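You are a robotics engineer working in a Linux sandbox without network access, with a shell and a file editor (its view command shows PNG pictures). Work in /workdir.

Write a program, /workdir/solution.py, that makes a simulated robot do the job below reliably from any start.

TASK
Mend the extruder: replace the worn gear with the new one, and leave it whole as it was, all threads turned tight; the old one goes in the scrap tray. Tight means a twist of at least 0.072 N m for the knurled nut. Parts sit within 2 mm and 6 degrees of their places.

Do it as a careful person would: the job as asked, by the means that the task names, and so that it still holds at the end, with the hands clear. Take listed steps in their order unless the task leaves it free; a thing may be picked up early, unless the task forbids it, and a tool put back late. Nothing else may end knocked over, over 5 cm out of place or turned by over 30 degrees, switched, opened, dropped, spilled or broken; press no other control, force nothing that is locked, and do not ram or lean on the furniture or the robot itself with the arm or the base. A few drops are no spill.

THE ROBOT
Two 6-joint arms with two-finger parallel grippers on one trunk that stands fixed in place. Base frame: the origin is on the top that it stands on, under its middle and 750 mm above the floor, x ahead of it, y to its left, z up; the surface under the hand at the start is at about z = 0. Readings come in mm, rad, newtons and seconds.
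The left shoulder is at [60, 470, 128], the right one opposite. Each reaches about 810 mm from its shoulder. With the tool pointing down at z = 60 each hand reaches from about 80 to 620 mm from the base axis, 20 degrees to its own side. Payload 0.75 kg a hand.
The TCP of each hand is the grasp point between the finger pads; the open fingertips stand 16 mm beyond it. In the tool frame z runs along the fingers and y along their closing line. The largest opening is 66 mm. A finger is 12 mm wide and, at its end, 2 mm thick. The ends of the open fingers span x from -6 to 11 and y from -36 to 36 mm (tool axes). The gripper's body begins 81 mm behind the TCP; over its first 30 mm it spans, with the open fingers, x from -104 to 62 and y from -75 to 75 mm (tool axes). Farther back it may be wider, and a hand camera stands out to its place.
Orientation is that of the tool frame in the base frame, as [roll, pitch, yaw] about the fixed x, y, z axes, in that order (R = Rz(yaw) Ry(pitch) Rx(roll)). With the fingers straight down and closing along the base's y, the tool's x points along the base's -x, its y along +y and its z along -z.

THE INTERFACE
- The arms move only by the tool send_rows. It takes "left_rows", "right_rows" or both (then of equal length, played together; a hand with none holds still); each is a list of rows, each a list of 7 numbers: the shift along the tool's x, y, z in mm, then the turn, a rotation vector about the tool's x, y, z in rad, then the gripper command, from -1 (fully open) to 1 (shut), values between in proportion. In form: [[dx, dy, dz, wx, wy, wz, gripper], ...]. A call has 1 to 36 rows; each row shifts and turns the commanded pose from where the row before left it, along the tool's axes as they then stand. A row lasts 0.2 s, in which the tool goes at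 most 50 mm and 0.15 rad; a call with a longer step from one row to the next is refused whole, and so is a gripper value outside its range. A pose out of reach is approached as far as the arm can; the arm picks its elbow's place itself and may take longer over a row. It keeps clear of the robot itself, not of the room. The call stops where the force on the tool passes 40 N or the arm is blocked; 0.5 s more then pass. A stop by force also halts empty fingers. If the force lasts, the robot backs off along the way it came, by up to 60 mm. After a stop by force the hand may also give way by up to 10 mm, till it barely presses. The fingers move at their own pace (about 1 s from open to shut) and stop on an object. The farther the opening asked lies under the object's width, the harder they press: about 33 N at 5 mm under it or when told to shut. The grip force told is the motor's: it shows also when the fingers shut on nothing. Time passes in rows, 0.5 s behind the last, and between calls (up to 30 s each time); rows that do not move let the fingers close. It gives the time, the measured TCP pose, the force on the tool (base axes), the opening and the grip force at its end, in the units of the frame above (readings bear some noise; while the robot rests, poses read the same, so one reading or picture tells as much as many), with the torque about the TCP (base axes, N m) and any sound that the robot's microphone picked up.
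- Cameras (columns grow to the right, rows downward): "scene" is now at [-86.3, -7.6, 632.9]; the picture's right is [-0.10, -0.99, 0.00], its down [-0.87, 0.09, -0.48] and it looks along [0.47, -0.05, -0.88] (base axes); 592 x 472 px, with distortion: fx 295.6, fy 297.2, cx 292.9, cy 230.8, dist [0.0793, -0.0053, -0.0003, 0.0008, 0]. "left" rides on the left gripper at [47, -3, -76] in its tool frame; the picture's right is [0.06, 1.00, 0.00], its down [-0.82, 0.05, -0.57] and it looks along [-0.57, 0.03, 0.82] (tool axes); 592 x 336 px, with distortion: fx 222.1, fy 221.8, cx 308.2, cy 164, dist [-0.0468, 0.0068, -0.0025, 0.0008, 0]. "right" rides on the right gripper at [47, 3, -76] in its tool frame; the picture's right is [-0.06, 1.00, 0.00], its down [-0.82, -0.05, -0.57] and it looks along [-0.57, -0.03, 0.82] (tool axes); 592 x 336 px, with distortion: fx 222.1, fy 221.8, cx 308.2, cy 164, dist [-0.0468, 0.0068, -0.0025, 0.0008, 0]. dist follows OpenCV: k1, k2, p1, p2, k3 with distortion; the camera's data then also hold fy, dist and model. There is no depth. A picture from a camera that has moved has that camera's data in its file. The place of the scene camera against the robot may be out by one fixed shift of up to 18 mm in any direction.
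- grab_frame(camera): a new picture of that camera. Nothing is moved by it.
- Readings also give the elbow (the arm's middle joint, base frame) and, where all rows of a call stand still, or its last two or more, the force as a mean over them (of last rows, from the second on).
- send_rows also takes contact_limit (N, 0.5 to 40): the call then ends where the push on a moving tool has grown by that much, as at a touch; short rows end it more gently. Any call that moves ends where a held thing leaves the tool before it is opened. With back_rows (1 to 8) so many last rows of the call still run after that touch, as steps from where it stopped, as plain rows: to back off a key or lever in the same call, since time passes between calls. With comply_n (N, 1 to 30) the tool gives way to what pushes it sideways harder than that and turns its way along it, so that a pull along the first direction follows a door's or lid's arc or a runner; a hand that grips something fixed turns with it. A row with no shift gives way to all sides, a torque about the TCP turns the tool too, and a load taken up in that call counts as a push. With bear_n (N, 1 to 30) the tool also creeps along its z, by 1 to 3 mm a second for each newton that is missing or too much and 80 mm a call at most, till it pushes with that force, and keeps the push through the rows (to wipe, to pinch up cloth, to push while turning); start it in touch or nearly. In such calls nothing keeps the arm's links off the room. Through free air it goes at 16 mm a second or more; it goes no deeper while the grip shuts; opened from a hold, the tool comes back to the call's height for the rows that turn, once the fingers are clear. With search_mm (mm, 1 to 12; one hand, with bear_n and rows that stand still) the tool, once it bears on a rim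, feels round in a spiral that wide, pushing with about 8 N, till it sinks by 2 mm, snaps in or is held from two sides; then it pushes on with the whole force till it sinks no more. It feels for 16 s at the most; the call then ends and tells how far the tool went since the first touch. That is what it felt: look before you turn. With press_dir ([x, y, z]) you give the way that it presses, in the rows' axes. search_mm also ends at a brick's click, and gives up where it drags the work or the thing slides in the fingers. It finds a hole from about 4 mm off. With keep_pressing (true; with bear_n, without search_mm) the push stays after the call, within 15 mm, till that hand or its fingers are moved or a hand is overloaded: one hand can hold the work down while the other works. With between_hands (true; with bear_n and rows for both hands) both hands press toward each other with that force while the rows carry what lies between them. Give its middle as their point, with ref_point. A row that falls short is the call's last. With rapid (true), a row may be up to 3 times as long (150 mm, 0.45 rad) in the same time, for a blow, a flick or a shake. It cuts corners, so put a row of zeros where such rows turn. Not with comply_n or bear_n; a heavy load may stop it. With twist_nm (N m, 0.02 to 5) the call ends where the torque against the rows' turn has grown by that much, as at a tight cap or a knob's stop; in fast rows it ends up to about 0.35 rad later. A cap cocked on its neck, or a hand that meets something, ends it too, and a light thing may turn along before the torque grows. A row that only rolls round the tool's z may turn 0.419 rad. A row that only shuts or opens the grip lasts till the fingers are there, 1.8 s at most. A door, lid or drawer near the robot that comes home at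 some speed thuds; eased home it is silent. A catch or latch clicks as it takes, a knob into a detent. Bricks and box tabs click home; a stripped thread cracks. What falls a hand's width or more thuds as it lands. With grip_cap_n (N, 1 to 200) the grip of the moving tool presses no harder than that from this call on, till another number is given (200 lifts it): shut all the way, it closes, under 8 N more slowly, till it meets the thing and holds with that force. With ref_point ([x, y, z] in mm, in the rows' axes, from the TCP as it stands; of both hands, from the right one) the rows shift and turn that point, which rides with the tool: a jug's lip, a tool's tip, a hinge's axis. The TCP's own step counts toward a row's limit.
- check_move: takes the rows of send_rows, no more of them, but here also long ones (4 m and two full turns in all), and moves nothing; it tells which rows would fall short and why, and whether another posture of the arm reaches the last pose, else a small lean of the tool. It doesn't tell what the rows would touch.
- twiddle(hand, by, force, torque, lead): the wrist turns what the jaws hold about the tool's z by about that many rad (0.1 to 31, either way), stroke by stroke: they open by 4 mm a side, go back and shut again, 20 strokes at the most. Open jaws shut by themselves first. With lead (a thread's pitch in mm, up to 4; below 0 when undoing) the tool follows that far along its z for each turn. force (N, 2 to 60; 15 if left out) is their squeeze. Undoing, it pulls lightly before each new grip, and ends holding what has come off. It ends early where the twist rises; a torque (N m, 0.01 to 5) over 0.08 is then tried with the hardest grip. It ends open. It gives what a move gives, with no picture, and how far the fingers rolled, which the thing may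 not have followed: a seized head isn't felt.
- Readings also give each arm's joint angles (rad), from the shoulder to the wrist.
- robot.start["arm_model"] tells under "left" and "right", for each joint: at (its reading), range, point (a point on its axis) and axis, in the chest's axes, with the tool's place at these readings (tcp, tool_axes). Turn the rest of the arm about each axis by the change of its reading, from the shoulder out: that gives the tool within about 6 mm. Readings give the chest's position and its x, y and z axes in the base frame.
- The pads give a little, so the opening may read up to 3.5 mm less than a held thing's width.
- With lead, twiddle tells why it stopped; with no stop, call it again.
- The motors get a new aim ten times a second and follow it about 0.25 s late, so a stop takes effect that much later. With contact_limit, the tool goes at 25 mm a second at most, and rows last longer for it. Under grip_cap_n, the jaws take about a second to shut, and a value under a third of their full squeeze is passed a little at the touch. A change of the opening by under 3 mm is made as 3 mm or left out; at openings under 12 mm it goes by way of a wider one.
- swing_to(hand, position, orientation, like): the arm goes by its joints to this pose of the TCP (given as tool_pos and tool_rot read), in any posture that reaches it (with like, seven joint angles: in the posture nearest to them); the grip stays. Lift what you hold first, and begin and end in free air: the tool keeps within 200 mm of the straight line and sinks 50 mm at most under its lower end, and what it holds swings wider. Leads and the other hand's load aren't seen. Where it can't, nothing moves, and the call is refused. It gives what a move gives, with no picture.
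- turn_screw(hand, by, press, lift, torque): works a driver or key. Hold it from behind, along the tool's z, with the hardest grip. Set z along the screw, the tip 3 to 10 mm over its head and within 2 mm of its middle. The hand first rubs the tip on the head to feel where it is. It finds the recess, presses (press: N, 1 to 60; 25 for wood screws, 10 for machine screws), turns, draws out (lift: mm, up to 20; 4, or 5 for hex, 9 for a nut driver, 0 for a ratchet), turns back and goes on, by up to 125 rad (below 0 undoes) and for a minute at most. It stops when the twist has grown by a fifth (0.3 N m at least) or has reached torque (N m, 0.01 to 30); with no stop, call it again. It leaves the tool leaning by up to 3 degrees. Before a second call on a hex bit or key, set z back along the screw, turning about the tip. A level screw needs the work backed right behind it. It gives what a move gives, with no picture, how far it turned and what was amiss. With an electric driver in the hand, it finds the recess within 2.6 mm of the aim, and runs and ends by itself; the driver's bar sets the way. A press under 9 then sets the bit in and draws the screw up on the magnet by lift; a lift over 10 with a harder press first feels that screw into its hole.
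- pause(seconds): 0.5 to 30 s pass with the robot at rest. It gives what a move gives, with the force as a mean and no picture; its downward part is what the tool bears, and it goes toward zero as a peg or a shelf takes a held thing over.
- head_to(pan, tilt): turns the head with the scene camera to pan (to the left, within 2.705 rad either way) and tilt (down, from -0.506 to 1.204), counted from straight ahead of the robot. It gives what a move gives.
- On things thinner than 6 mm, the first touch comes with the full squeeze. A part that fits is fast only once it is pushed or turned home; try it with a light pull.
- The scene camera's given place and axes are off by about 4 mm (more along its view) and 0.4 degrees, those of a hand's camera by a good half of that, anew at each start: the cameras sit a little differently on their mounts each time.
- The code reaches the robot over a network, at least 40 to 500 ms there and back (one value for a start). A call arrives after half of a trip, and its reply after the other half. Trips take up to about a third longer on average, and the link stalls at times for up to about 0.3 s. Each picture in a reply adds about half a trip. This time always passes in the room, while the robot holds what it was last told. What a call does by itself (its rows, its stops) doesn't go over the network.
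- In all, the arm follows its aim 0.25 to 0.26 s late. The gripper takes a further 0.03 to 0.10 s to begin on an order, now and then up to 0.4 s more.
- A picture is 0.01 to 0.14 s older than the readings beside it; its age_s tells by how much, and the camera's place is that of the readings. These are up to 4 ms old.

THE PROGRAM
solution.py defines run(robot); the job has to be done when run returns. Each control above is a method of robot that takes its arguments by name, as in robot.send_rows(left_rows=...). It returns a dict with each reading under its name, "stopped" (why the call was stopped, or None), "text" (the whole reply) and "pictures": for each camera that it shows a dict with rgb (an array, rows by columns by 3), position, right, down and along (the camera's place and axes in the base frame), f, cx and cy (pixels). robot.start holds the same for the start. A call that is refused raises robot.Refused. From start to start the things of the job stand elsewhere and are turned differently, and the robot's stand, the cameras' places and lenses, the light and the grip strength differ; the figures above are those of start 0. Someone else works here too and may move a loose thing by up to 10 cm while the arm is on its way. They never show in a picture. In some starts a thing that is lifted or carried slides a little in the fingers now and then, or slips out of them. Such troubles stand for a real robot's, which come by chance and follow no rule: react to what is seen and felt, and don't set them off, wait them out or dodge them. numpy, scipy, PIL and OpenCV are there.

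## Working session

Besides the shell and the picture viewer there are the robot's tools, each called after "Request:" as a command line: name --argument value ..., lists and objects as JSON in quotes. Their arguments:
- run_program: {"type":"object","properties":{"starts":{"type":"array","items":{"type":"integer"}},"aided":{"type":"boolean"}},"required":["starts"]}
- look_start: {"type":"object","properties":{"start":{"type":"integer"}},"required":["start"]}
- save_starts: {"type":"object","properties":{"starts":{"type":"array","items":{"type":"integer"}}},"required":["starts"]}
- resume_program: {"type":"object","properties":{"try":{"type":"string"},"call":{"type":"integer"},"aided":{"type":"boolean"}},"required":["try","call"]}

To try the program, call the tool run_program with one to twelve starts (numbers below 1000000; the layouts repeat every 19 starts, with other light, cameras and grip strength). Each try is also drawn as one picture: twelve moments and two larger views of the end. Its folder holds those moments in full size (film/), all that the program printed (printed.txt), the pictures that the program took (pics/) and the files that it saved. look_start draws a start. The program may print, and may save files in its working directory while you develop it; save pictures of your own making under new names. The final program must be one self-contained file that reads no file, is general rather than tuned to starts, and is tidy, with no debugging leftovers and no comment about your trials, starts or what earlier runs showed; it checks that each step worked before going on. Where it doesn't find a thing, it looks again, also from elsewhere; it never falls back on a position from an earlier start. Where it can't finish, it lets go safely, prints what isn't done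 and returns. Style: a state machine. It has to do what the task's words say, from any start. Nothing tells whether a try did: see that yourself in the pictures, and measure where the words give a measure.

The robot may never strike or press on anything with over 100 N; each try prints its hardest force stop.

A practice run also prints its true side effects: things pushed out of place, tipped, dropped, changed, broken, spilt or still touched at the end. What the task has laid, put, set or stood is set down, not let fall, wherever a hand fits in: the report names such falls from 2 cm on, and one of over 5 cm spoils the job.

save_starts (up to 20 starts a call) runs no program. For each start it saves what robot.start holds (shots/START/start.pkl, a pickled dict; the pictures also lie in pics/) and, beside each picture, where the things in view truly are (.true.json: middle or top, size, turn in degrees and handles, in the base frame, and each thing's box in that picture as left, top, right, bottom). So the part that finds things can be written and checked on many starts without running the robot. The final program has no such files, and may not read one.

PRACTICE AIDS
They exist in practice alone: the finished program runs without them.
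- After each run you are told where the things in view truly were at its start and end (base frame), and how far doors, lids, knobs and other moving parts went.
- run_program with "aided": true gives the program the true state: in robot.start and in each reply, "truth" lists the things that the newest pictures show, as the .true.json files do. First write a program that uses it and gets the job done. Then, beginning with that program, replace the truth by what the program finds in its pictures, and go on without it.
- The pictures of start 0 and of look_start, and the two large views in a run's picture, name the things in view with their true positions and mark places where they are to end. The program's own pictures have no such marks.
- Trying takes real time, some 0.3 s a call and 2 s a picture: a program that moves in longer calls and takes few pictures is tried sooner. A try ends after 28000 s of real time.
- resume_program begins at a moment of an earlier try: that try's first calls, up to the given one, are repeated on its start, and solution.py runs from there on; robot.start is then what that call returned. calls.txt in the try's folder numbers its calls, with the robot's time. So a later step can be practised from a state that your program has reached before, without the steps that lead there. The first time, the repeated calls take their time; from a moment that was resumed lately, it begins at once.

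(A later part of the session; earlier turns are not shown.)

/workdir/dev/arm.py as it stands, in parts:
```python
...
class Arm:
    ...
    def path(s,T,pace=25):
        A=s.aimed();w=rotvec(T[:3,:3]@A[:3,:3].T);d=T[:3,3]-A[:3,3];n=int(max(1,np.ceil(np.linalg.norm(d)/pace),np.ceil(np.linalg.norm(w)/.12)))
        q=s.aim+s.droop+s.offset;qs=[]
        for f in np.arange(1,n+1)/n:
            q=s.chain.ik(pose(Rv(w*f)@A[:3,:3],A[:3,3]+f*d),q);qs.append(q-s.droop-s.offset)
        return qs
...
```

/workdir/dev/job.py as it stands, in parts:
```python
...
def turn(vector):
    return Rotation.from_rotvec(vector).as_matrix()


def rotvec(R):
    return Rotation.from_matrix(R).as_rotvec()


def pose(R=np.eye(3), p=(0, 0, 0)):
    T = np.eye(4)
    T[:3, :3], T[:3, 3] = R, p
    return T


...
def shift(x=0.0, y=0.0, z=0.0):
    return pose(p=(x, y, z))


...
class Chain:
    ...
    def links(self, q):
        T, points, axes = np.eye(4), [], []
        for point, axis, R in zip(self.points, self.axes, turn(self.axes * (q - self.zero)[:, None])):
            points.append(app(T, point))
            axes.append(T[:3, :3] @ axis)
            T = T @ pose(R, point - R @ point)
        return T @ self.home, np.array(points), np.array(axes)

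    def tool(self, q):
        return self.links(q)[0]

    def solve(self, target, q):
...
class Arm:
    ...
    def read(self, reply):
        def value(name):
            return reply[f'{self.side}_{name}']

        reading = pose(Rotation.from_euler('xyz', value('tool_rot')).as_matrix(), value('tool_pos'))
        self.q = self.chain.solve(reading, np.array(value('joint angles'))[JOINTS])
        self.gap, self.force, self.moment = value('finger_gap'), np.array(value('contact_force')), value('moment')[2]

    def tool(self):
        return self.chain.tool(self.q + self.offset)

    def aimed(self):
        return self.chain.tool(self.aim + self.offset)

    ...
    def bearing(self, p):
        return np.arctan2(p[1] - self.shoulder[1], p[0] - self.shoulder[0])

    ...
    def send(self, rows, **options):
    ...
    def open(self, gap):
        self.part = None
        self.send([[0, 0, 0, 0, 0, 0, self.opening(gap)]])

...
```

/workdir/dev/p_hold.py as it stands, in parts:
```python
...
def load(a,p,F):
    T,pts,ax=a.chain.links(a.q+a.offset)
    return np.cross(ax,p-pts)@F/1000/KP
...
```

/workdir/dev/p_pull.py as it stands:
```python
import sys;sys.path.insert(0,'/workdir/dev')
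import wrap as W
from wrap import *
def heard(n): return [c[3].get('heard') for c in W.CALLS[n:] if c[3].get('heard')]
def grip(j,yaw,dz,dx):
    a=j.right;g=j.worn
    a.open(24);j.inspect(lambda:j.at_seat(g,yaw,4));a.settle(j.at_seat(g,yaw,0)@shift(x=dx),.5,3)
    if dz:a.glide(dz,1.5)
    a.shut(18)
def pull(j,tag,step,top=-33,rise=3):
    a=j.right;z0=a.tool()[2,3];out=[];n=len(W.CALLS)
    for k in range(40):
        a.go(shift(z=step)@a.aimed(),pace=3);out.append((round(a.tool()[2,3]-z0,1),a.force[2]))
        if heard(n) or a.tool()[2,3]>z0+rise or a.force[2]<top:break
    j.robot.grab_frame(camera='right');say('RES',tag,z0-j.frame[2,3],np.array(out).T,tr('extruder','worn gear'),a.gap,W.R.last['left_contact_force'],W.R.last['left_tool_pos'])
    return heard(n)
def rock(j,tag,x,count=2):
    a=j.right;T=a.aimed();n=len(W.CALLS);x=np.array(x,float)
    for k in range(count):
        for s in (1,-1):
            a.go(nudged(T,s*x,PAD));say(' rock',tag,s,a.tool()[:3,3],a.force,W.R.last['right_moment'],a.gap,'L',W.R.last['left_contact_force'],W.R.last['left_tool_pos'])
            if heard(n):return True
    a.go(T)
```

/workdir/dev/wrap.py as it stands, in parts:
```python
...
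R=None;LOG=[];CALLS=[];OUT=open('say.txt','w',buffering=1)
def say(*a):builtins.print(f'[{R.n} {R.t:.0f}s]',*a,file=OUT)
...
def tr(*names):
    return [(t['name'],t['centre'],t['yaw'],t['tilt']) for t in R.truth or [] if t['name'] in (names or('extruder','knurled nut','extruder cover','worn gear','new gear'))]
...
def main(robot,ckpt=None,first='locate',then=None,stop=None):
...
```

```bash
cd /workdir; cat > solution.py <<'EOF'
import sys;sys.path.insert(0,'/workdir/dev')
from p_pull import *
def probe(j):
    a=j.right;R=W.R
    yaw=np.radians(-122)
    for step,back in ((12,0),(25,15),(45,35),(90,80)):
        grip(j,yaw,-6,-4.5);n=len(W.CALLS)
        a.go(shift(z=2)@a.aimed());say('pre',a.force,a.tool()[:3,3])
        try:
            a.send([[0,0,-step,0,0,0,1],[0,0,back,0,0,0,1]],**({'rapid':True} if step>50 else {}))
            a.sent=a.chain.solve(a.chain.tool(a.sent)@shift(z=back-step),a.sent);a.aim=a.chain.solve(a.chain.tool(a.aim)@shift(z=back-step),a.aim)
        except Trouble as e:say(e)
        say('RES',step,a.tool()[:3,3],a.force,a.gap,tr('extruder','worn gear'),R.last['left_contact_force'],R.last['left_tool_pos'])
        if heard(n):break
def run(robot): W.main(robot,ckpt='027_start26/ck_275_held.pkl',first=None,then=probe)
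EOF
```

```text
(no output)
```

Request:
resume_program --try "027_start26" --call 275 --aided true

```text
start 26: the program ran to its end; ended at 467 s after 39 calls; force stops 0; side effects: ex motor is still touched; ex gear worn is still touched; picture: runs/031_start26/film.png
truly, at the start (base frame, mm): extruder middle [146.0, -182.0, 46.0], turned -36.0 degrees; extruder cover middle [146.0, -182.0, 77.0], turned -36.0 degrees; new gear middle [210.0, 41.0, 13.0], turned -102.0 degrees; knurled nut middle [124.0, -185.0, 89.0], turned -36.0 degrees; knurled nut middle [168.0, -178.0, 89.0], turned -36.0 degrees; scrap top [223.0, 176.0, 4.0], turned -85.0 degrees; leaflet middle [376.0, -215.0, 169.0], turned -90.0 degrees; cell charger test button middle [330.0, 440.0, 25.0], slid to -0.0 (shut 0.0, open 3.0); soldering iron middle [325.0, -440.0, 39.0], turned -90.0 degrees; cell charger middle [400.0, 440.0, 17.0], turned -90.0 degrees; soldering iron cord middle [306.0, -378.0, 6.0]; bench power supply volts dial middle [399.0, 272.0, 75.0], turned to 0.0 degrees (shut 0.0, open 180.0); iron rest middle [300.0, -440.0, 24.0], turned -90.0 degrees; bench power supply power switch middle [403.0, 290.0, 28.0], turned to -7.0 degrees (shut -7.0, open 7.0); reflow hot plate start button middle [252.0, 575.0, 28.0], slid to -0.0 (shut 0.0, open 3.0); rough bracket middle [220.0, 520.0, 21.0], turned -90.0 degrees
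truly, at the end (base frame, mm): extruder middle [146.0, -178.0, 46.0], turned 27.0 degrees; extruder cover middle [54.0, -273.0, 5.0], turned 45.0 degrees; new gear middle [210.0, 41.0, 13.0], turned -102.0 degrees; knurled nut middle [182.0, -303.0, 7.0], turned 67.0 degrees; knurled nut middle [21.0, -210.0, 7.0], turned -18.0 degrees; worn gear middle [148.0, -172.0, 89.0], turned 28.0 degrees; scrap top [223.0, 176.0, 4.0], turned -85.0 degrees; spares tray middle [199.0, -13.0, 5.0], turned -102.0 degrees; leaflet middle [376.0, -215.0, 169.0], turned -90.0 degrees; soldering iron cord middle [306.0, -378.0, 6.0]; soldering iron middle [325.0, -440.0, 39.0], turned -90.0 degrees; iron rest middle [300.0, -440.0, 24.0], turned -90.0 degrees; scrap tray middle [223.0, 176.0, 10.0], turned -85.0 degrees; insert press knob middle [416.0, 30.0, 230.0], slid to -0.0 (shut 0.0, open 75.0); bench power supply output button middle [405.0, 198.0, 85.0], slid to -0.0 (shut 0.0, open 3.0)
truly, parts that move: cell charger test button slides from 0 (shut) to 3 (open) mm: -0 at the start, -0 to -0 on the way, -0 at the end; bench power supply volts dial turns from 0 (shut) to 180 (open) degrees: 0 at the start, 0 to 0 on the way, 0 at the end; bench power supply power switch turns from -7 (shut) to 7 (open) degrees: -7 at the start, -7 to -7 on the way, -7 at the end; reflow hot plate start button slides from 0 (shut) to 3 (open) mm: -0 at the start, -0 to -0 on the way, -0 at the end; insert press knob slides from 0 (shut) to 75 (open) mm: -0 at the start, -0 to -0 on the way, -0 at the end; bench power supply output button slides from 0 (shut) to 3 (open) mm: -0 at the start, -0 to -0 on the way, -0 at the end
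```

```bash
cd /workdir; cat runs/031_start26/say.txt | cut -c1-260 | tail -42
```

```text
[279 431s]  find v0 0.91 at [ 153.1  -178.87    0.61] 26.8 moved [ 0.45 -0.09  0.82]
[282 435s]  settle 3 [-0.52 -0.29 -0.15] [-0.2   0.19 -0.09]
[286 438s]  glide -6 True lag [0.03 1.87 0.34] z 74.5 Fz [1.0, 1.7, 2.0, 1.9]
[287 439s]  shut 16.7
[288 440s] pre [  0.8   3.5 -13. ] [ 152.59 -181.48   74.07]
[289 441s] RES 12 [ 152.37 -182.68   78.57] [  1.8   8.4 -21.1] 16.7 [('extruder', [146.0, -178.0, 46.0], 27.0, 0), ('worn gear', [146.0, -178.0, 63.0], 28.0, 0)] [1.3, -2.9, 20.6] [149.8, -154.6, 70.3]
[293 445s]  find v1 0.92 at [ 152.65 -178.86    0.35] 26.8 moved [-0.46 -0.12  0.55]
[294 447s]  settle 1 [-0.32  0.1   0.24] [ 0.05 -0.06 -0.02]
[298 451s]  glide -6 True lag [0.08 0.89 0.4 ] z 74.3 Fz [1.0, 0.6, 1.5, 1.6]
[299 452s]  shut 16.7
[300 452s] pre [  1.7   2.8 -12.7] [ 152.58 -182.38   74.16]
[301 454s] RES 25 [ 152.13 -183.88   82.85] [ 1.4  1.5 -7.8] 16.7 [('extruder', [146.0, -178.0, 46.0], 27.0, 0), ('worn gear', [146.0, -178.0, 63.0], 27.0, 0)] [0.9, -0.9, 20.4] [149.7, -154.7, 70.3]
[305 458s]  find v2 0.91 at [ 152.84 -179.03    0.36] 26.7 moved [ 0.17 -0.04  0.57]
[307 460s]  settle 2 [-0.01 -0.26  0.02] [ 0.08  0.16 -0.29]
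[311 463s]  glide -6 True lag [0.15 0.22 0.32] z 74.2 Fz [1.9, 2.0, 1.4, 2.0]
[312 464s]  shut 16.7
[313 465s] pre [  0.2   0.4 -16.7] [ 152.4  -182.98   73.57]
[314 466s] HEARD pop
[314 466s] RES 45 [ 154.13 -176.83   99.7 ] [-2.3 -0.8 12.8] 17.1 [('extruder', [146.0, -178.0, 46.0], 27.0, 0), ('worn gear', [148.0, -172.0, 89.0], 28.0, 6)] [1.4, -4.8, 19.4] [149.8, -154.8, 70.2]
```

```bash
cd /workdir
cat > tmp/stiff.py <<'EOF'
import sys,pickle;sys.path.insert(0,'/workdir/dev')
from job import *
np.set_printoptions(precision=2,suppress=True,linewidth=220)
j=pickle.load(open('runs/027_start26/ck_275_held.pkl','rb'));a=j.right
C=pickle.load(open('runs/029_start26/calls.pkl','rb'))
T=a.chain.tool(a.sent);s=a.sent;X=[];Y=[]
for n,k,kw,r in C:
    if k=='send_rows':
        for row in kw['right_rows']:T=T@pose(turn(row[3:6]),row[:3])
        s=a.chain.solve(T,s);a.read(r)
        M,P,A=a.chain.links(a.q)
        tau=np.cross(A,M[:3,3]-P)@a.force/1000+A@np.array(r['right_moment'])
        if 291<=n<=328:X.append(s-a.q);Y.append(-tau);print(n,1000*(s-a.q),-tau)
X=np.array(X);Y=np.array(Y)
for i in range(6):print(i,np.polyfit(X[:,i],Y[:,i],1),np.corrcoef(X[:,i],Y[:,i])[0,1])
EOF
python3 tmp/stiff.py
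```

```text
291 [ 1.35 -6.91 10.79 13.38 -0.58  3.07] [ 0.08  1.94  1.7   0.07 -0.02  0.05]
292 [-18.51  -2.67 -10.86  -4.05   3.27   8.45] [-1.75 -0.94 -1.49 -0.89 -0.4  -0.04]
293 [ 29.75 -22.51   9.4   16.89   8.26  16.16] [ 1.57 -1.39  1.53  0.91  1.64  0.05]
294 [ -1.31  -2.79 -10.16   9.92   9.44   3.72] [-0.3  -2.6  -1.9  -0.15  0.35 -0.03]
295 [ 12.67   2.65 -16.55  10.37 -17.53  13.22] [ 0.29  0.61 -3.52  0.22 -2.55  0.02]
296 [ -3.58 -38.93  29.09   4.75   9.06   8.12] [-0.67 -1.4   3.15 -0.43  2.74 -0.05]
297 [11.5  -8.08 -3.73  3.73  0.29 20.52] [-0.36 -1.17 -1.88 -0.08 -0.42  0.08]
298 [-4.   -3.93 -7.77 16.82  6.67  4.82] [-0.42 -0.44 -1.68  0.09 -0.73 -0.03]
299 [ 11.17 -24.49  13.39   1.34  -4.66  10.35] [-0.19 -0.48  1.54 -0.3   1.11  0.04]
300 [-1.54 -2.43 -8.63 12.41  7.84  5.46] [-0.69 -0.82 -1.42 -0.28 -0.33  0.02]
301 [  1.2  -22.92  11.75   8.73  -1.88  10.18] [-0.32 -0.29  1.48 -0.17  1.02 -0.02]
302 [ 10.58   0.81 -11.91   1.89  12.07  17.19] [-0.32 -1.12 -1.21 -0.21  0.02 -0.02]
303 [ -3.61 -22.76  12.22  15.93  -3.12  -0.4 ] [ 0.18 -0.49  1.27  0.06  0.99 -0.04]
304 [  2.79 -27.33 -11.07   9.65  14.1    8.4 ] [-0.1  -4.67 -2.28 -0.02  1.22 -0.02]
305 [-22.11  -8.69 -12.34   1.41   7.78   3.05] [-1.55 -2.39 -2.54 -0.78 -0.14  0.01]
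306 [ 29.74 -34.43  14.95  15.95   2.28  21.64] [ 1.26 -2.63  1.16  0.71  2.12  0.01]
307 [ -2.4  -12.83  -7.11  10.88   7.34   3.09] [-0.37 -2.86 -2.81 -0.15 -0.18 -0.04]
308 [ 12.51   0.03 -21.84  10.09  -7.67  16.21] [ 0.06 -1.07 -4.07  0.12 -1.95  0.03]
309 [ -6.54 -46.89  29.99   8.57   9.72   0.15] [-0.56 -3.16  2.73 -0.41  3.49 -0.08]
310 [  8.38 -10.93  -8.54   8.12   8.79  15.21] [-0.05 -3.19 -2.86  0.01  0.1   0.05]
311 [ -3.23 -10.71  -6.57  16.21   5.91   5.86] [-0.38 -2.18 -2.62  0.11 -0.37 -0.04]
312 [ 14.47 -29.27  13.17  -3.49  -3.22  17.9 ] [ 0.02 -0.62  0.42 -0.31  0.5  -0.02]
313 [-3.13 -8.32 -7.65 15.83  7.27 -2.85] [-0.12 -1.96 -2.28  0.04 -0.35 -0.  ]
314 [ -1.03 -29.08  13.42  12.83  -3.72   1.74] [-0.24 -1.13  0.75 -0.18  0.96 -0.07]
315 [  6.92  -5.81 -10.47   8.57  11.3    8.34] [ 0.05 -1.21 -1.7   0.05 -0.29  0.04]
316 [ -1.88 -30.13  14.5   13.91  -4.5    0.31] [-0.23 -0.6   0.65 -0.12  0.65 -0.06]
317 [  3.68 -33.29  -6.55   9.06   8.28   9.52] [-0.2  -3.5  -1.51 -0.16  1.05  0.02]
318 [-22.39 -12.19 -10.61   2.46   5.6    2.16] [-1.5  -3.06 -3.35 -0.74 -0.31 -0.01]
319 [ 29.64 -34.85  13.12  16.65   5.66  16.24] [ 1.42 -2.38  0.59  0.78  1.6   0.02]
320 [ -1.99 -12.41  -9.88  11.44  11.78   0.25] [-0.37 -2.76 -2.47 -0.13 -0.04 -0.02]
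321 [ 10.86  -4.74 -18.65  13.22 -11.59   8.04] [ 0.24  0.57 -4.43  0.19 -3.13  0.06]
322 [ -3.77 -44.97  25.03   4.92  18.2    3.79] [-1.08 -2.4   3.16 -0.64  3.29 -0.03]
323 [ 11.84 -11.9  -10.09   3.18  12.44  18.11] [ 0.05 -1.92 -2.39  0.07 -0.3   0.  ]
324 [ -5.82  -9.5  -11.61  20.17  15.08  -2.29] [-0.26 -1.83 -2.03  0.1  -0.12 -0.09]
325 [ 14.28 -27.97   9.    -2.96   3.74  17.19] [ 0.08 -0.65  0.86 -0.17  0.79  0.03]
326 [ -1.75 -11.83  -5.94  13.3    5.54   2.76] [-0.58 -1.14 -1.88 -0.28 -0.47 -0.08]
327 [ -1.14 -30.61  12.44  12.82  -1.19  -0.34] [-0.39 -1.18  0.44 -0.22  0.82 -0.03]
328 [  9.23  -6.26 -10.69   5.44  11.42  12.06] [-0.21 -0.9  -1.14 -0.12 -0.11  0.03]
0 [50.09 -0.37] 0.8993350752535567
1 [30.47 -0.99] 0.3226715233519101
2 [141.32  -0.82] 0.9506453417499082
3 [39.12 -0.45] 0.6524550371486184
4 [77.83 -0.02] 0.4447748661886725
5 [ 3.76 -0.04] 0.6042706749332538
```

```bash
cd /workdir; cat > tmp/stiff.py <<'EOF'
import sys,pickle;sys.path.insert(0,'/workdir/dev')
from job import *
np.set_printoptions(precision=2,suppress=True,linewidth=220)
j=pickle.load(open('runs/027_start26/ck_275_held.pkl','rb'));a=j.right
s0=a.sent
for run,lo,hi in (('029',291,304),('027',306,327)):
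  C=pickle.load(open(f'runs/{run}_start26/calls.pkl','rb'))
  T=a.chain.tool(s0);s=s0;X=[];Y=[]
  for n,k,kw,r in C:
    if k=='send_rows' and n>275:
        for row in kw['right_rows']:T=T@pose(turn(row[3:6]),row[:3])
        s=a.chain.solve(T,s);a.read(r)
        M,P,A=a.chain.links(a.q)
        R=turn([0,0,-a.bearing(M[:3,3])])
        if lo<=n<=hi:print(n,'dx',R@(T-M)[:3,3],'dr',1000*R@rotvec(T[:3,:3]@M[:3,:3].T),'F',-R@a.force,'M',-R@r['right_moment'],'dq',1000*(s-a.q),np.array(r['right_joint angles']))
print(P,A,M)
EOF
python3 tmp/stiff.py
```

```text
291 dx [-3.37  2.7  -0.65] dr [11.25  3.33 -8.8 ] F [-0.25  0.45 -6.6 ] M [-0.04 -0.02 -0.05] dq [ 1.35 -6.91 10.79 13.38 -0.58  3.07] [ 1.26 -0.04  0.    2.17 -0.    1.04  2.94]
292 dx [ 3.28 -6.26  3.52] dr [ -3.86 -10.1  -24.81] F [ 2.22 -6.01  2.9 ] M [0.19 0.04 0.03] dq [-18.51  -2.67 -10.86  -4.05   3.27   8.45] [ 1.26 -0.04  0.    2.17  0.01  1.05  2.91]
293 dx [-4.02 11.56  4.27] dr [14.18 -4.56  4.78] F [-8.77  5.51  5.9 ] M [-0.08 -0.13 -0.05] dq [ 29.75 -22.51   9.4   16.89   8.26  16.16] [ 1.27 -0.05  0.    2.18 -0.01  1.04  2.96]
294 dx [1.89 1.33 3.43] dr [  8.39  -3.5  -10.15] F [-0.9  -1.12  9.4 ] M [0.07 0.13 0.03] dq [ -1.31  -2.79 -10.16   9.92   9.44   3.72] [ 1.26 -0.05  0.    2.17  0.    1.04  2.94]
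295 dx [9.2  5.66 3.2 ] dr [  8.51 -31.32  -5.98] F [12.98  1.06 -4.2 ] M [ 0.03  0.08 -0.02] dq [ 12.67   2.65 -16.55  10.37 -17.53  13.22] [ 1.26 -0.03  0.    2.15  0.    1.07  2.94]
296 dx [-10.11  -0.16   4.  ] dr [  3.93  -0.74 -14.12] F [-14.01  -2.45   7.1 ] M [ 0.04 -0.08  0.05] dq [ -3.58 -38.93  29.09   4.75   9.06   8.12] [ 1.26 -0.05  0.    2.18  0.01  1.03  2.93]
297 dx [1.68 4.06 3.33] dr [  2.62 -11.37 -10.95] F [ 2.93 -0.96  3.9 ] M [ 0.04  0.14 -0.08] dq [11.5  -8.08 -3.73  3.73  0.29 20.52] [ 1.26 -0.04  0.    2.17  0.01  1.05  2.93]
298 dx [1.8  1.73 3.27] dr [ 14.23  -5.2  -17.29] F [ 4.25 -1.49  1.1 ] M [0.37 0.11 0.02] dq [-4.   -3.93 -7.77 16.82  6.67  4.82] [ 1.24 -0.04  0.    2.16  0.04  1.05  2.88]
299 dx [-2.57  3.46  3.79] dr [  1.51 -16.06   0.28] F [-6.33 -0.53  2.2 ] M [-0.3  -0.19 -0.03] dq [ 11.17 -24.49  13.39   1.34  -4.66  10.35] [ 1.29 -0.05  0.    2.17 -0.04  1.04  2.99]
300 dx [1.65 1.69 2.94] dr [ 10.49  -3.2  -13.42] F [ 2.4  -2.28  2.8 ] M [ 0.13  0.13 -0.02] dq [-1.54 -2.43 -8.63 12.41  7.84  5.46] [ 1.26 -0.05  0.    2.17  0.    1.04  2.94]
301 dx [-2.57  1.84  3.72] dr [  7.46 -12.94 -13.59] F [-5.61 -1.15  1.7 ] M [ 0.05 -0.1   0.02] dq [  1.2  -22.92  11.75   8.73  -1.88  10.18] [ 1.25 -0.07  0.    2.2   0.02  1.    2.92]
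302 dx [1.75 3.48 2.82] dr [ 0.54  0.93 -7.58] F [ 0.99 -1.15  4.2 ] M [0.01 0.17 0.02] dq [ 10.58   0.81 -11.91   1.89  12.07  17.19] [ 1.27 -0.03  0.    2.15 -0.01  1.08  2.94]
303 dx [-2.51  1.7   3.62] dr [ 13.61 -13.66 -11.52] F [-5.5   0.46  2.3 ] M [-0.   -0.12  0.04] dq [ -3.61 -22.76  12.22  15.93  -3.12  -0.4 ] [ 1.26 -0.04  0.    2.17 -0.    1.05  2.94]
304 dx [ 2.43  2.51 10.98] dr [  8.22 -24.25 -10.45] F [-5.32 -0.42 17.  ] M [0.08 0.06 0.02] dq [  2.79 -27.33 -11.07   9.65  14.1    8.4 ] [ 1.26 -0.04  0.    2.17  0.    1.05  2.94]
306 dx [1.76 1.57 2.14] dr [  4.83  -6.96 -13.22] F [ 1.15 -1.    1.3 ] M [-0.02  0.04  0.01] dq [ 1.82 -2.71 -5.2   5.86  0.93 12.1 ] [ 1.27 -0.05  0.    2.15 -0.    1.07  2.95]
307 dx [-2.86  3.35 -2.19] dr [ 5.55  6.69 -8.37] F [-0.2   0.98 -1.7 ] M [-0.05 -0.06  0.02] dq [ 7.29 -0.59  9.32  6.86 -2.08 12.15] [ 1.27 -0.05  0.    2.15 -0.    1.06  2.95]
308 dx [-2.65  3.31 -1.68] dr [ 5.92  4.73 -8.4 ] F [-0.35  0.1  -0.6 ] M [-0.01 -0.07  0.  ] dq [ 6.91 -2.04  9.03  7.3  -2.31 11.54] [ 1.27 -0.05  0.    2.16 -0.    1.06  2.95]
309 dx [-3.64  3.42 -2.27] dr [ 5.52  6.7  -8.42] F [ 0.2   0.38 -5.8 ] M [-0.08 -0.02  0.  ] dq [ 7.54 -2.71 12.19  6.87 -2.84 12.39] [ 1.27 -0.04  0.    2.16 -0.    1.05  2.95]
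310 dx [-3.65  3.41 -3.76] dr [ 5.5   6.7  -8.45] F [  1.84   0.16 -11.5 ] M [-0.13 -0.04 -0.05] dq [ 7.54  0.05 14.78  6.87 -8.19 12.39] [ 1.27 -0.04  0.    2.16 -0.    1.05  2.95]
311 dx [-3.71  3.6  -3.76] dr [  7.45   7.09 -10.5 ] F [  3.17   0.26 -10.1 ] M [-0.03  0.01 -0.05] dq [ 6.85  0.11 14.71  9.17 -7.79 12.56] [ 1.27 -0.04  0.    2.16 -0.    1.05  2.94]
312 dx [0.73 3.3  2.99] dr [  6.55 -16.93  -8.24] F [4.23 1.22 4.7 ] M [-0.11  0.21 -0.02] dq [  6.51 -13.55   4.08   7.78  -7.51  10.76] [ 1.27 -0.04  0.    2.15 -0.    1.05  2.94]
313 dx [-4.78 -0.31 -0.02] dr [ 0.64  7.65 -9.05] F [-2.07 -2.75  2.3 ] M [-0.09  0.18 -0.03] dq [-1.6  -9.71 11.72  1.07  5.68  6.87] [ 1.27 -0.04  0.    2.15 -0.01  1.06  2.95]
314 dx [-3.35  7.75 -0.32] dr [24.09  2.58 -9.08] F [ 0.99  3.87 -1.5 ] M [ 0.09 -0.01 -0.05] dq [ 9.61 -7.87 10.69 28.3  -0.47  4.07] [ 1.27 -0.04  0.    2.15 -0.01  1.06  2.95]
315 dx [-4.07 -3.8  -0.01] dr [-9.67  5.73 -5.8 ] F [-0.23 -3.95 -2.3 ] M [-0.22  0.07  0.05] dq [ -6.27  -8.69  10.52 -11.07   3.97   5.2 ] [ 1.27 -0.04  0.    2.15 -0.01  1.06  2.95]
316 dx [-3.16  7.95  0.91] dr [22.46  1.27 -6.02] F [ 0.55  3.94 -0.3 ] M [ 0.11  0.06 -0.07] dq [ 11.41 -10.33   8.78  26.32   2.61   3.91] [ 1.27 -0.04  0.    2.15 -0.    1.06  2.95]
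317 dx [-0.37  7.98  5.54] dr [ 18.03 -15.28  -0.61] F [-1.96  1.9   4.1 ] M [0.07 0.11 0.02] dq [ 14.5  -20.2    2.16  20.84   2.6    4.67] [ 1.27 -0.04  0.    2.15  0.    1.06  2.95]
318 dx [-0.43  7.77  5.44] dr [ 16.86 -19.6   -0.49] F [-0.9   2.55  3.4 ] M [0.04 0.08 0.03] dq [ 14.56 -22.8    5.49  19.48  -2.44   5.35] [ 1.27 -0.04  0.    2.14  0.    1.07  2.95]
319 dx [-0.46  7.78  6.44] dr [ 16.92 -19.6   -0.39] F [-1.36  3.03  3.8 ] M [0.06 0.06 0.04] dq [ 14.56 -24.57   3.7   19.48   1.12   5.34] [ 1.27 -0.04  0.    2.14  0.    1.08  2.95]
320 dx [-0.39  7.82  7.84] dr [ 17.36 -21.56  -0.3 ] F [-2.11  2.07  4.6 ] M [0.07 0.11 0.01] dq [ 14.42 -27.95   2.22  19.9    4.01   4.97] [ 1.27 -0.04  0.    2.14  0.    1.08  2.95]
321 dx [-0.35  7.96  7.74] dr [ 15.46 -21.92  -0.15] F [-3.08  2.49  4.9 ] M [0.04 0.11 0.03] dq [ 16.1  -27.78   2.38  17.76   3.3    7.65] [ 1.27 -0.04  0.    2.14  0.    1.09  2.95]
323 dx [-3.17  8.46  0.86] dr [19.73  5.83 -6.37] F [-2.09  3.01  2.2 ] M [0.07 0.18 0.01] dq [14.68 -7.46  5.84 23.1   7.23  9.7 ] [ 1.26 -0.04  0.    2.14  0.01  1.09  2.95]
324 dx [-1.66 -0.58  1.2 ] dr [ -2.22  -4.02 -11.62] F [ 2.74 -2.39 -0.5 ] M [-0.1   0.12  0.  ] dq [-0.73 -9.65  6.61 -2.05 -0.97 11.92] [ 1.27 -0.04  0.    2.13  0.    1.09  2.95]
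325 dx [-4.26  6.47  0.74] dr [18.62  6.74 -7.86] F [-0.49  2.57 -1.4 ] M [ 0.05  0.15 -0.06] dq [  8.81 -10.     9.29  21.76   7.33   5.9 ] [ 1.27 -0.04  0.    2.13  0.    1.09  2.95]
326 dx [-3.3  -1.35  1.35] dr [-2.92  2.74 -8.43] F [-0.42 -2.33  1.6 ] M [-0.08  0.04  0.02] dq [ -2.75 -10.69   7.45  -3.02   6.     7.17] [ 1.27 -0.04  0.    2.13  0.    1.09  2.95]
327 dx [-3.27  5.78  0.88] dr [ 16.54   2.89 -10.68] F [-2.07  0.92 -0.7 ] M [0.08 0.04 0.01] dq [ 7.83 -9.69  8.21 19.49  4.24  8.85] [ 1.27 -0.04  0.    2.13  0.    1.09  2.95]
[[  60.   -470.1    80.  ]
 [  60.   -470.1   128.  ]
 [  73.33 -427.49  430.63]
 [ 124.32 -263.91  327.48]
 [ 149.9  -182.06  275.97]
 [ 149.59 -184.55  171.18]] [[ 0.    0.    1.  ]
 [-0.95  0.3   0.  ]
 [-0.95  0.3   0.  ]
 [ 0.26  0.82 -0.52]
 [-0.96  0.3  -0.  ]
 [-0.   -0.02 -1.  ]] [[   0.11    0.99   -0.    149.2 ]
 [   0.99   -0.11   -0.02 -186.9 ]
 [  -0.02   -0.     -1.     76.2 ]
 [   0.      0.      0.      1.  ]]
```

```bash
cd /workdir; cat > tmp/stiff.py <<'EOF'
import sys,pickle;sys.path.insert(0,'/workdir/dev')
from job import *
np.set_printoptions(precision=2,suppress=True,linewidth=220)
for ck,run,lo,hi in (('024_start26/ck_236_take_off_gear.pkl','027_start26',250,266),('024_start19/ck_241_take_off_gear.pkl','024_start19',255,285)):
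  j=pickle.load(open('runs/'+ck,'rb'));a=j.left;s=a.sent;n0=int(ck.split('ck_')[1][:3])
  C=pickle.load(open(f'runs/{run}/calls.pkl','rb'))
  T=a.chain.tool(s)
  for n,k,kw,r in C:
    if k=='send_rows' and n>n0 and 'left_rows' in kw:
        for row in kw['left_rows']:
            T=T@pose(turn(row[3:6]),row[:3]);s=a.chain.solve(T,s)
        a.read(r)
        M,P,A=a.chain.links(a.q)
        tau=-(np.cross(A,M[:3,3]-P)@a.force/1000+A@np.array(r['left_moment']))
        e=[(t['centre'],t['tilt']) for t in r['truth'] if t['name']=='extruder']
        if lo<=n<=hi:print(n,'dx',(T-M)[:3,3],'F',-a.force,'M',-np.array(r['left_moment']),'dq',1000*(s-a.q),'tau',tau,e)
EOF
python3 tmp/stiff.py
```

```text
250 dx [-4.3 -4.6 26.4] F [-0.6  1.2  2.9] M [ 0.04 -0.01  0.04] dq [  7.38 -33.05  -7.19  20.26  11.52  -0.44] tau [ 0.22 -1.69 -0.76  0.14  0.38  0.01] [([146.0, -178.0, 46.0], 0)]
251 dx [ 0.38 -1.29  3.94] F [-0.8  0.7 -1.5] M [-0.    0.02 -0.  ] dq [-1.66 -0.39 -2.12 17.67 12.16  4.18] tau [ 0.43  0.99  0.83 -0.18 -0.05  0.02] [([146.0, -178.0, 46.0], 0)]
252 dx [ 0.5  -5.14 18.53] F [-0.  -2.3  0.4] M [0.01 0.05 0.03] dq [ -0.21 -16.11 -16.3    9.75  10.75  13.86] tau [ 0.18 -0.35 -0.7   0.19  0.06  0.06] [([146.0, -178.0, 46.0], 0)]
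253 dx [-2.09 -2.92  5.46] F [ 1.8 -4.5 -3. ] M [-0.01  0.08 -0.07] dq [ 4.06 -0.01 -4.57 29.44 11.03 -9.49] tau [-0.63  1.59 -0.08  0.1  -0.54  0.04] [([146.0, -178.0, 46.0], 0)]
254 dx [-2.86 -2.28  3.83] F [-0.1 -3.5 -5.2] M [-0.02 -0.   -0.05] dq [  5.5   -0.2   -2.78  22.44   6.89 -10.01] tau [ 0.44  3.01  1.15 -0.28 -0.55 -0.02] [([146.0, -178.0, 46.0], 0)]
255 dx [-3.14 -1.84  1.99] F [ 1.4 -2.6 -5.4] M [ 0.02 -0.04 -0.03] dq [ 5.99  1.49 -1.39 21.44  5.57 -8.85] tau [-0.6   3.19  1.36 -0.27 -0.88 -0.04] [([146.0, -178.0, 46.0], 0)]
256 dx [-3.12 -1.6   0.16] F [ 0.4 -2.8 -6.8] M [ 0.02 -0.05 -0.06] dq [  5.76   4.27  -1.39  20.03   5.57 -10.61] tau [ 0.07  4.06  1.93 -0.46 -0.88 -0.06] [([146.0, -178.0, 46.0], 0)]
257 dx [-3.69 -0.96 -1.57] F [ 0.3 -2.8 -6.7] M [-0.01 -0.08 -0.07] dq [  6.62   4.93   0.78  17.19   3.56 -10.44] tau [ 0.14  3.97  1.86 -0.48 -0.85 -0.1 ] [([146.0, -178.0, 46.0], 0)]
258 dx [-3.67 -0.82 -3.51] F [-0.1 -2.3 -6.5] M [-0.   -0.07 -0.02] dq [  6.26   8.53   0.39  17.24   4.74 -11.97] tau [ 0.3   3.89  1.95 -0.47 -0.81 -0.07] [([146.0, -178.0, 46.0], 0)]
259 dx [-3.85 -0.28 -5.54] F [ 0.2 -1.5 -8.1] M [-0.03 -0.1  -0.03] dq [  6.94   9.97   2.32  16.9    1.92 -11.86] tau [ 0.05  4.89  2.71 -0.64 -1.05 -0.11] [([146.0, -178.0, 46.0], 0)]
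260 dx [-0.85  0.22 -5.54] F [ 0.8 -5.9 -9.1] M [ 0.02  0.02 -0.01] dq [1.62 9.61 0.63 7.48 0.77 2.18] tau [ 0.04  5.34  2.06 -0.38 -1.26  0.02] [([146.0, -178.0, 46.0], 0)]
261 dx [ -9.16  17.16 -53.35] F [ -0.9   7.  -25.6] M [ 0.42 -0.75 -0.05] dq [ 10.56  50.29  42.18 -48.76 -26.72  -7.26] tau [-0.01 16.48 12.02 -3.1  -3.2  -0.58] [([145.0, -176.0, 47.0], 2)]
262 dx [-13.08  11.51 -41.8 ] F [ -1.7   5.2 -20. ] M [ 0.07 -0.43  0.18] dq [ 17.48  42.74  34.03 -13.7  -12.68  -8.99] tau [ 0.42 12.71  9.22 -2.13 -2.32 -0.3 ] [([146.0, -177.0, 46.0], 1)]
263 dx [-10.66  10.55 -41.3 ] F [ -2.1   4.7 -20.4] M [ 0.04 -0.42  0.13] dq [ 14.87  44.08  28.35 -17.86 -16.63  -1.78] tau [ 0.76 12.92  9.27 -2.14 -2.3  -0.32] [([146.0, -178.0, 46.0], 0)]
264 dx [ -5.17   9.47 -40.49] F [  0.5  -6.2 -23.5] M [-0.08 -0.29  0.15] dq [  9.2   45.42  24.13  -6.13 -23.31  -1.62] tau [ 0.1  14.13  7.51 -1.59 -2.94 -0.22] [([146.0, -178.0, 46.0], 0)]
265 dx [ -8.76   9.82 -40.06] F [ -1.1  -1.6 -22.2] M [-0.05 -0.39  0.17] dq [ 12.13  44.14  24.53 -19.57 -16.76  -0.64] tau [ 0.66 13.6   8.26 -1.86 -2.63 -0.3 ] [([146.0, -178.0, 46.0], 0)]
255 dx [-7.05 -2.23 25.  ] F [-1.   5.9  1.8] M [-0.01 -0.03 -0.02] dq [  9.58 -36.51   2.41   6.5   10.38  11.23] tau [ 0.08 -0.91  0.66 -0.12  0.15 -0.04] [([163.0, -229.0, 46.0], 0)]
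256 dx [-5.71 -2.19  6.55] F [-0.3  0.6 -1.6] M [ 0.03 -0.03  0.09] dq [ 7.39 -6.29 -3.91 -5.31  6.71 25.49] tau [ 0.05  1.12  0.86 -0.08 -0.31  0.  ] [([163.0, -229.0, 46.0], 0)]
257 dx [-4.82 -7.12 35.27] F [ 0.1 -0.2  1.1] M [-0.09 -0.03 -0.02] dq [  5.89 -37.47 -23.44 -22.34   9.26  38.21] tau [-0.03 -0.83 -0.61  0.04  0.23 -0.04] [([163.0, -229.0, 46.0], 0)]
258 dx [-6.12 -6.11 13.94] F [ 1.3 -5.  -1.9] M [0.04 0.03 0.05] dq [  9.51  -7.34 -23.23 -20.55  -0.45  45.03] tau [-0.43  1.03 -0.37  0.13 -0.29  0.05] [([163.0, -229.0, 46.0], 0)]
259 dx [-3.76 -5.79 34.32] F [ 0.2 -0.3  3. ] M [ 0.01 -0.    0.02] dq [  5.57 -37.94 -18.07  -4.58   6.68  25.44] tau [-0.12 -2.03 -1.36  0.16  0.37  0.01] [([163.0, -229.0, 46.0], 0)]
260 dx [-4.04 -2.74  6.97] F [-0.2  0.9 -1.6] M [-0.04 -0.   -0.06] dq [  4.3   -3.93  -9.16 -13.55   7.24  36.46] tau [ 0.1   1.09  0.86 -0.13 -0.17 -0.02] [([163.0, -229.0, 46.0], 0)]
261 dx [-8.24 -3.74  7.87] F [-1.4  1.  -3. ] M [ 0.05 -0.07  0.02] dq [ 10.7   -4.2  -10.12 -10.03   8.37  28.11] tau [ 0.81  2.13  1.62 -0.28 -0.33 -0.06] [([163.0, -229.0, 46.0], 0)]
262 dx [ -0.14   4.72 -17.81] F [ -0.    3.4 -10.7] M [ 0.27 -0.36  0.05] dq [  1.22  15.27  12.3  -11.65 -14.47  10.93] tau [-0.4   7.57  5.55 -0.84 -1.87 -0.3 ] [([163.0, -229.0, 46.0], 1)]
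```

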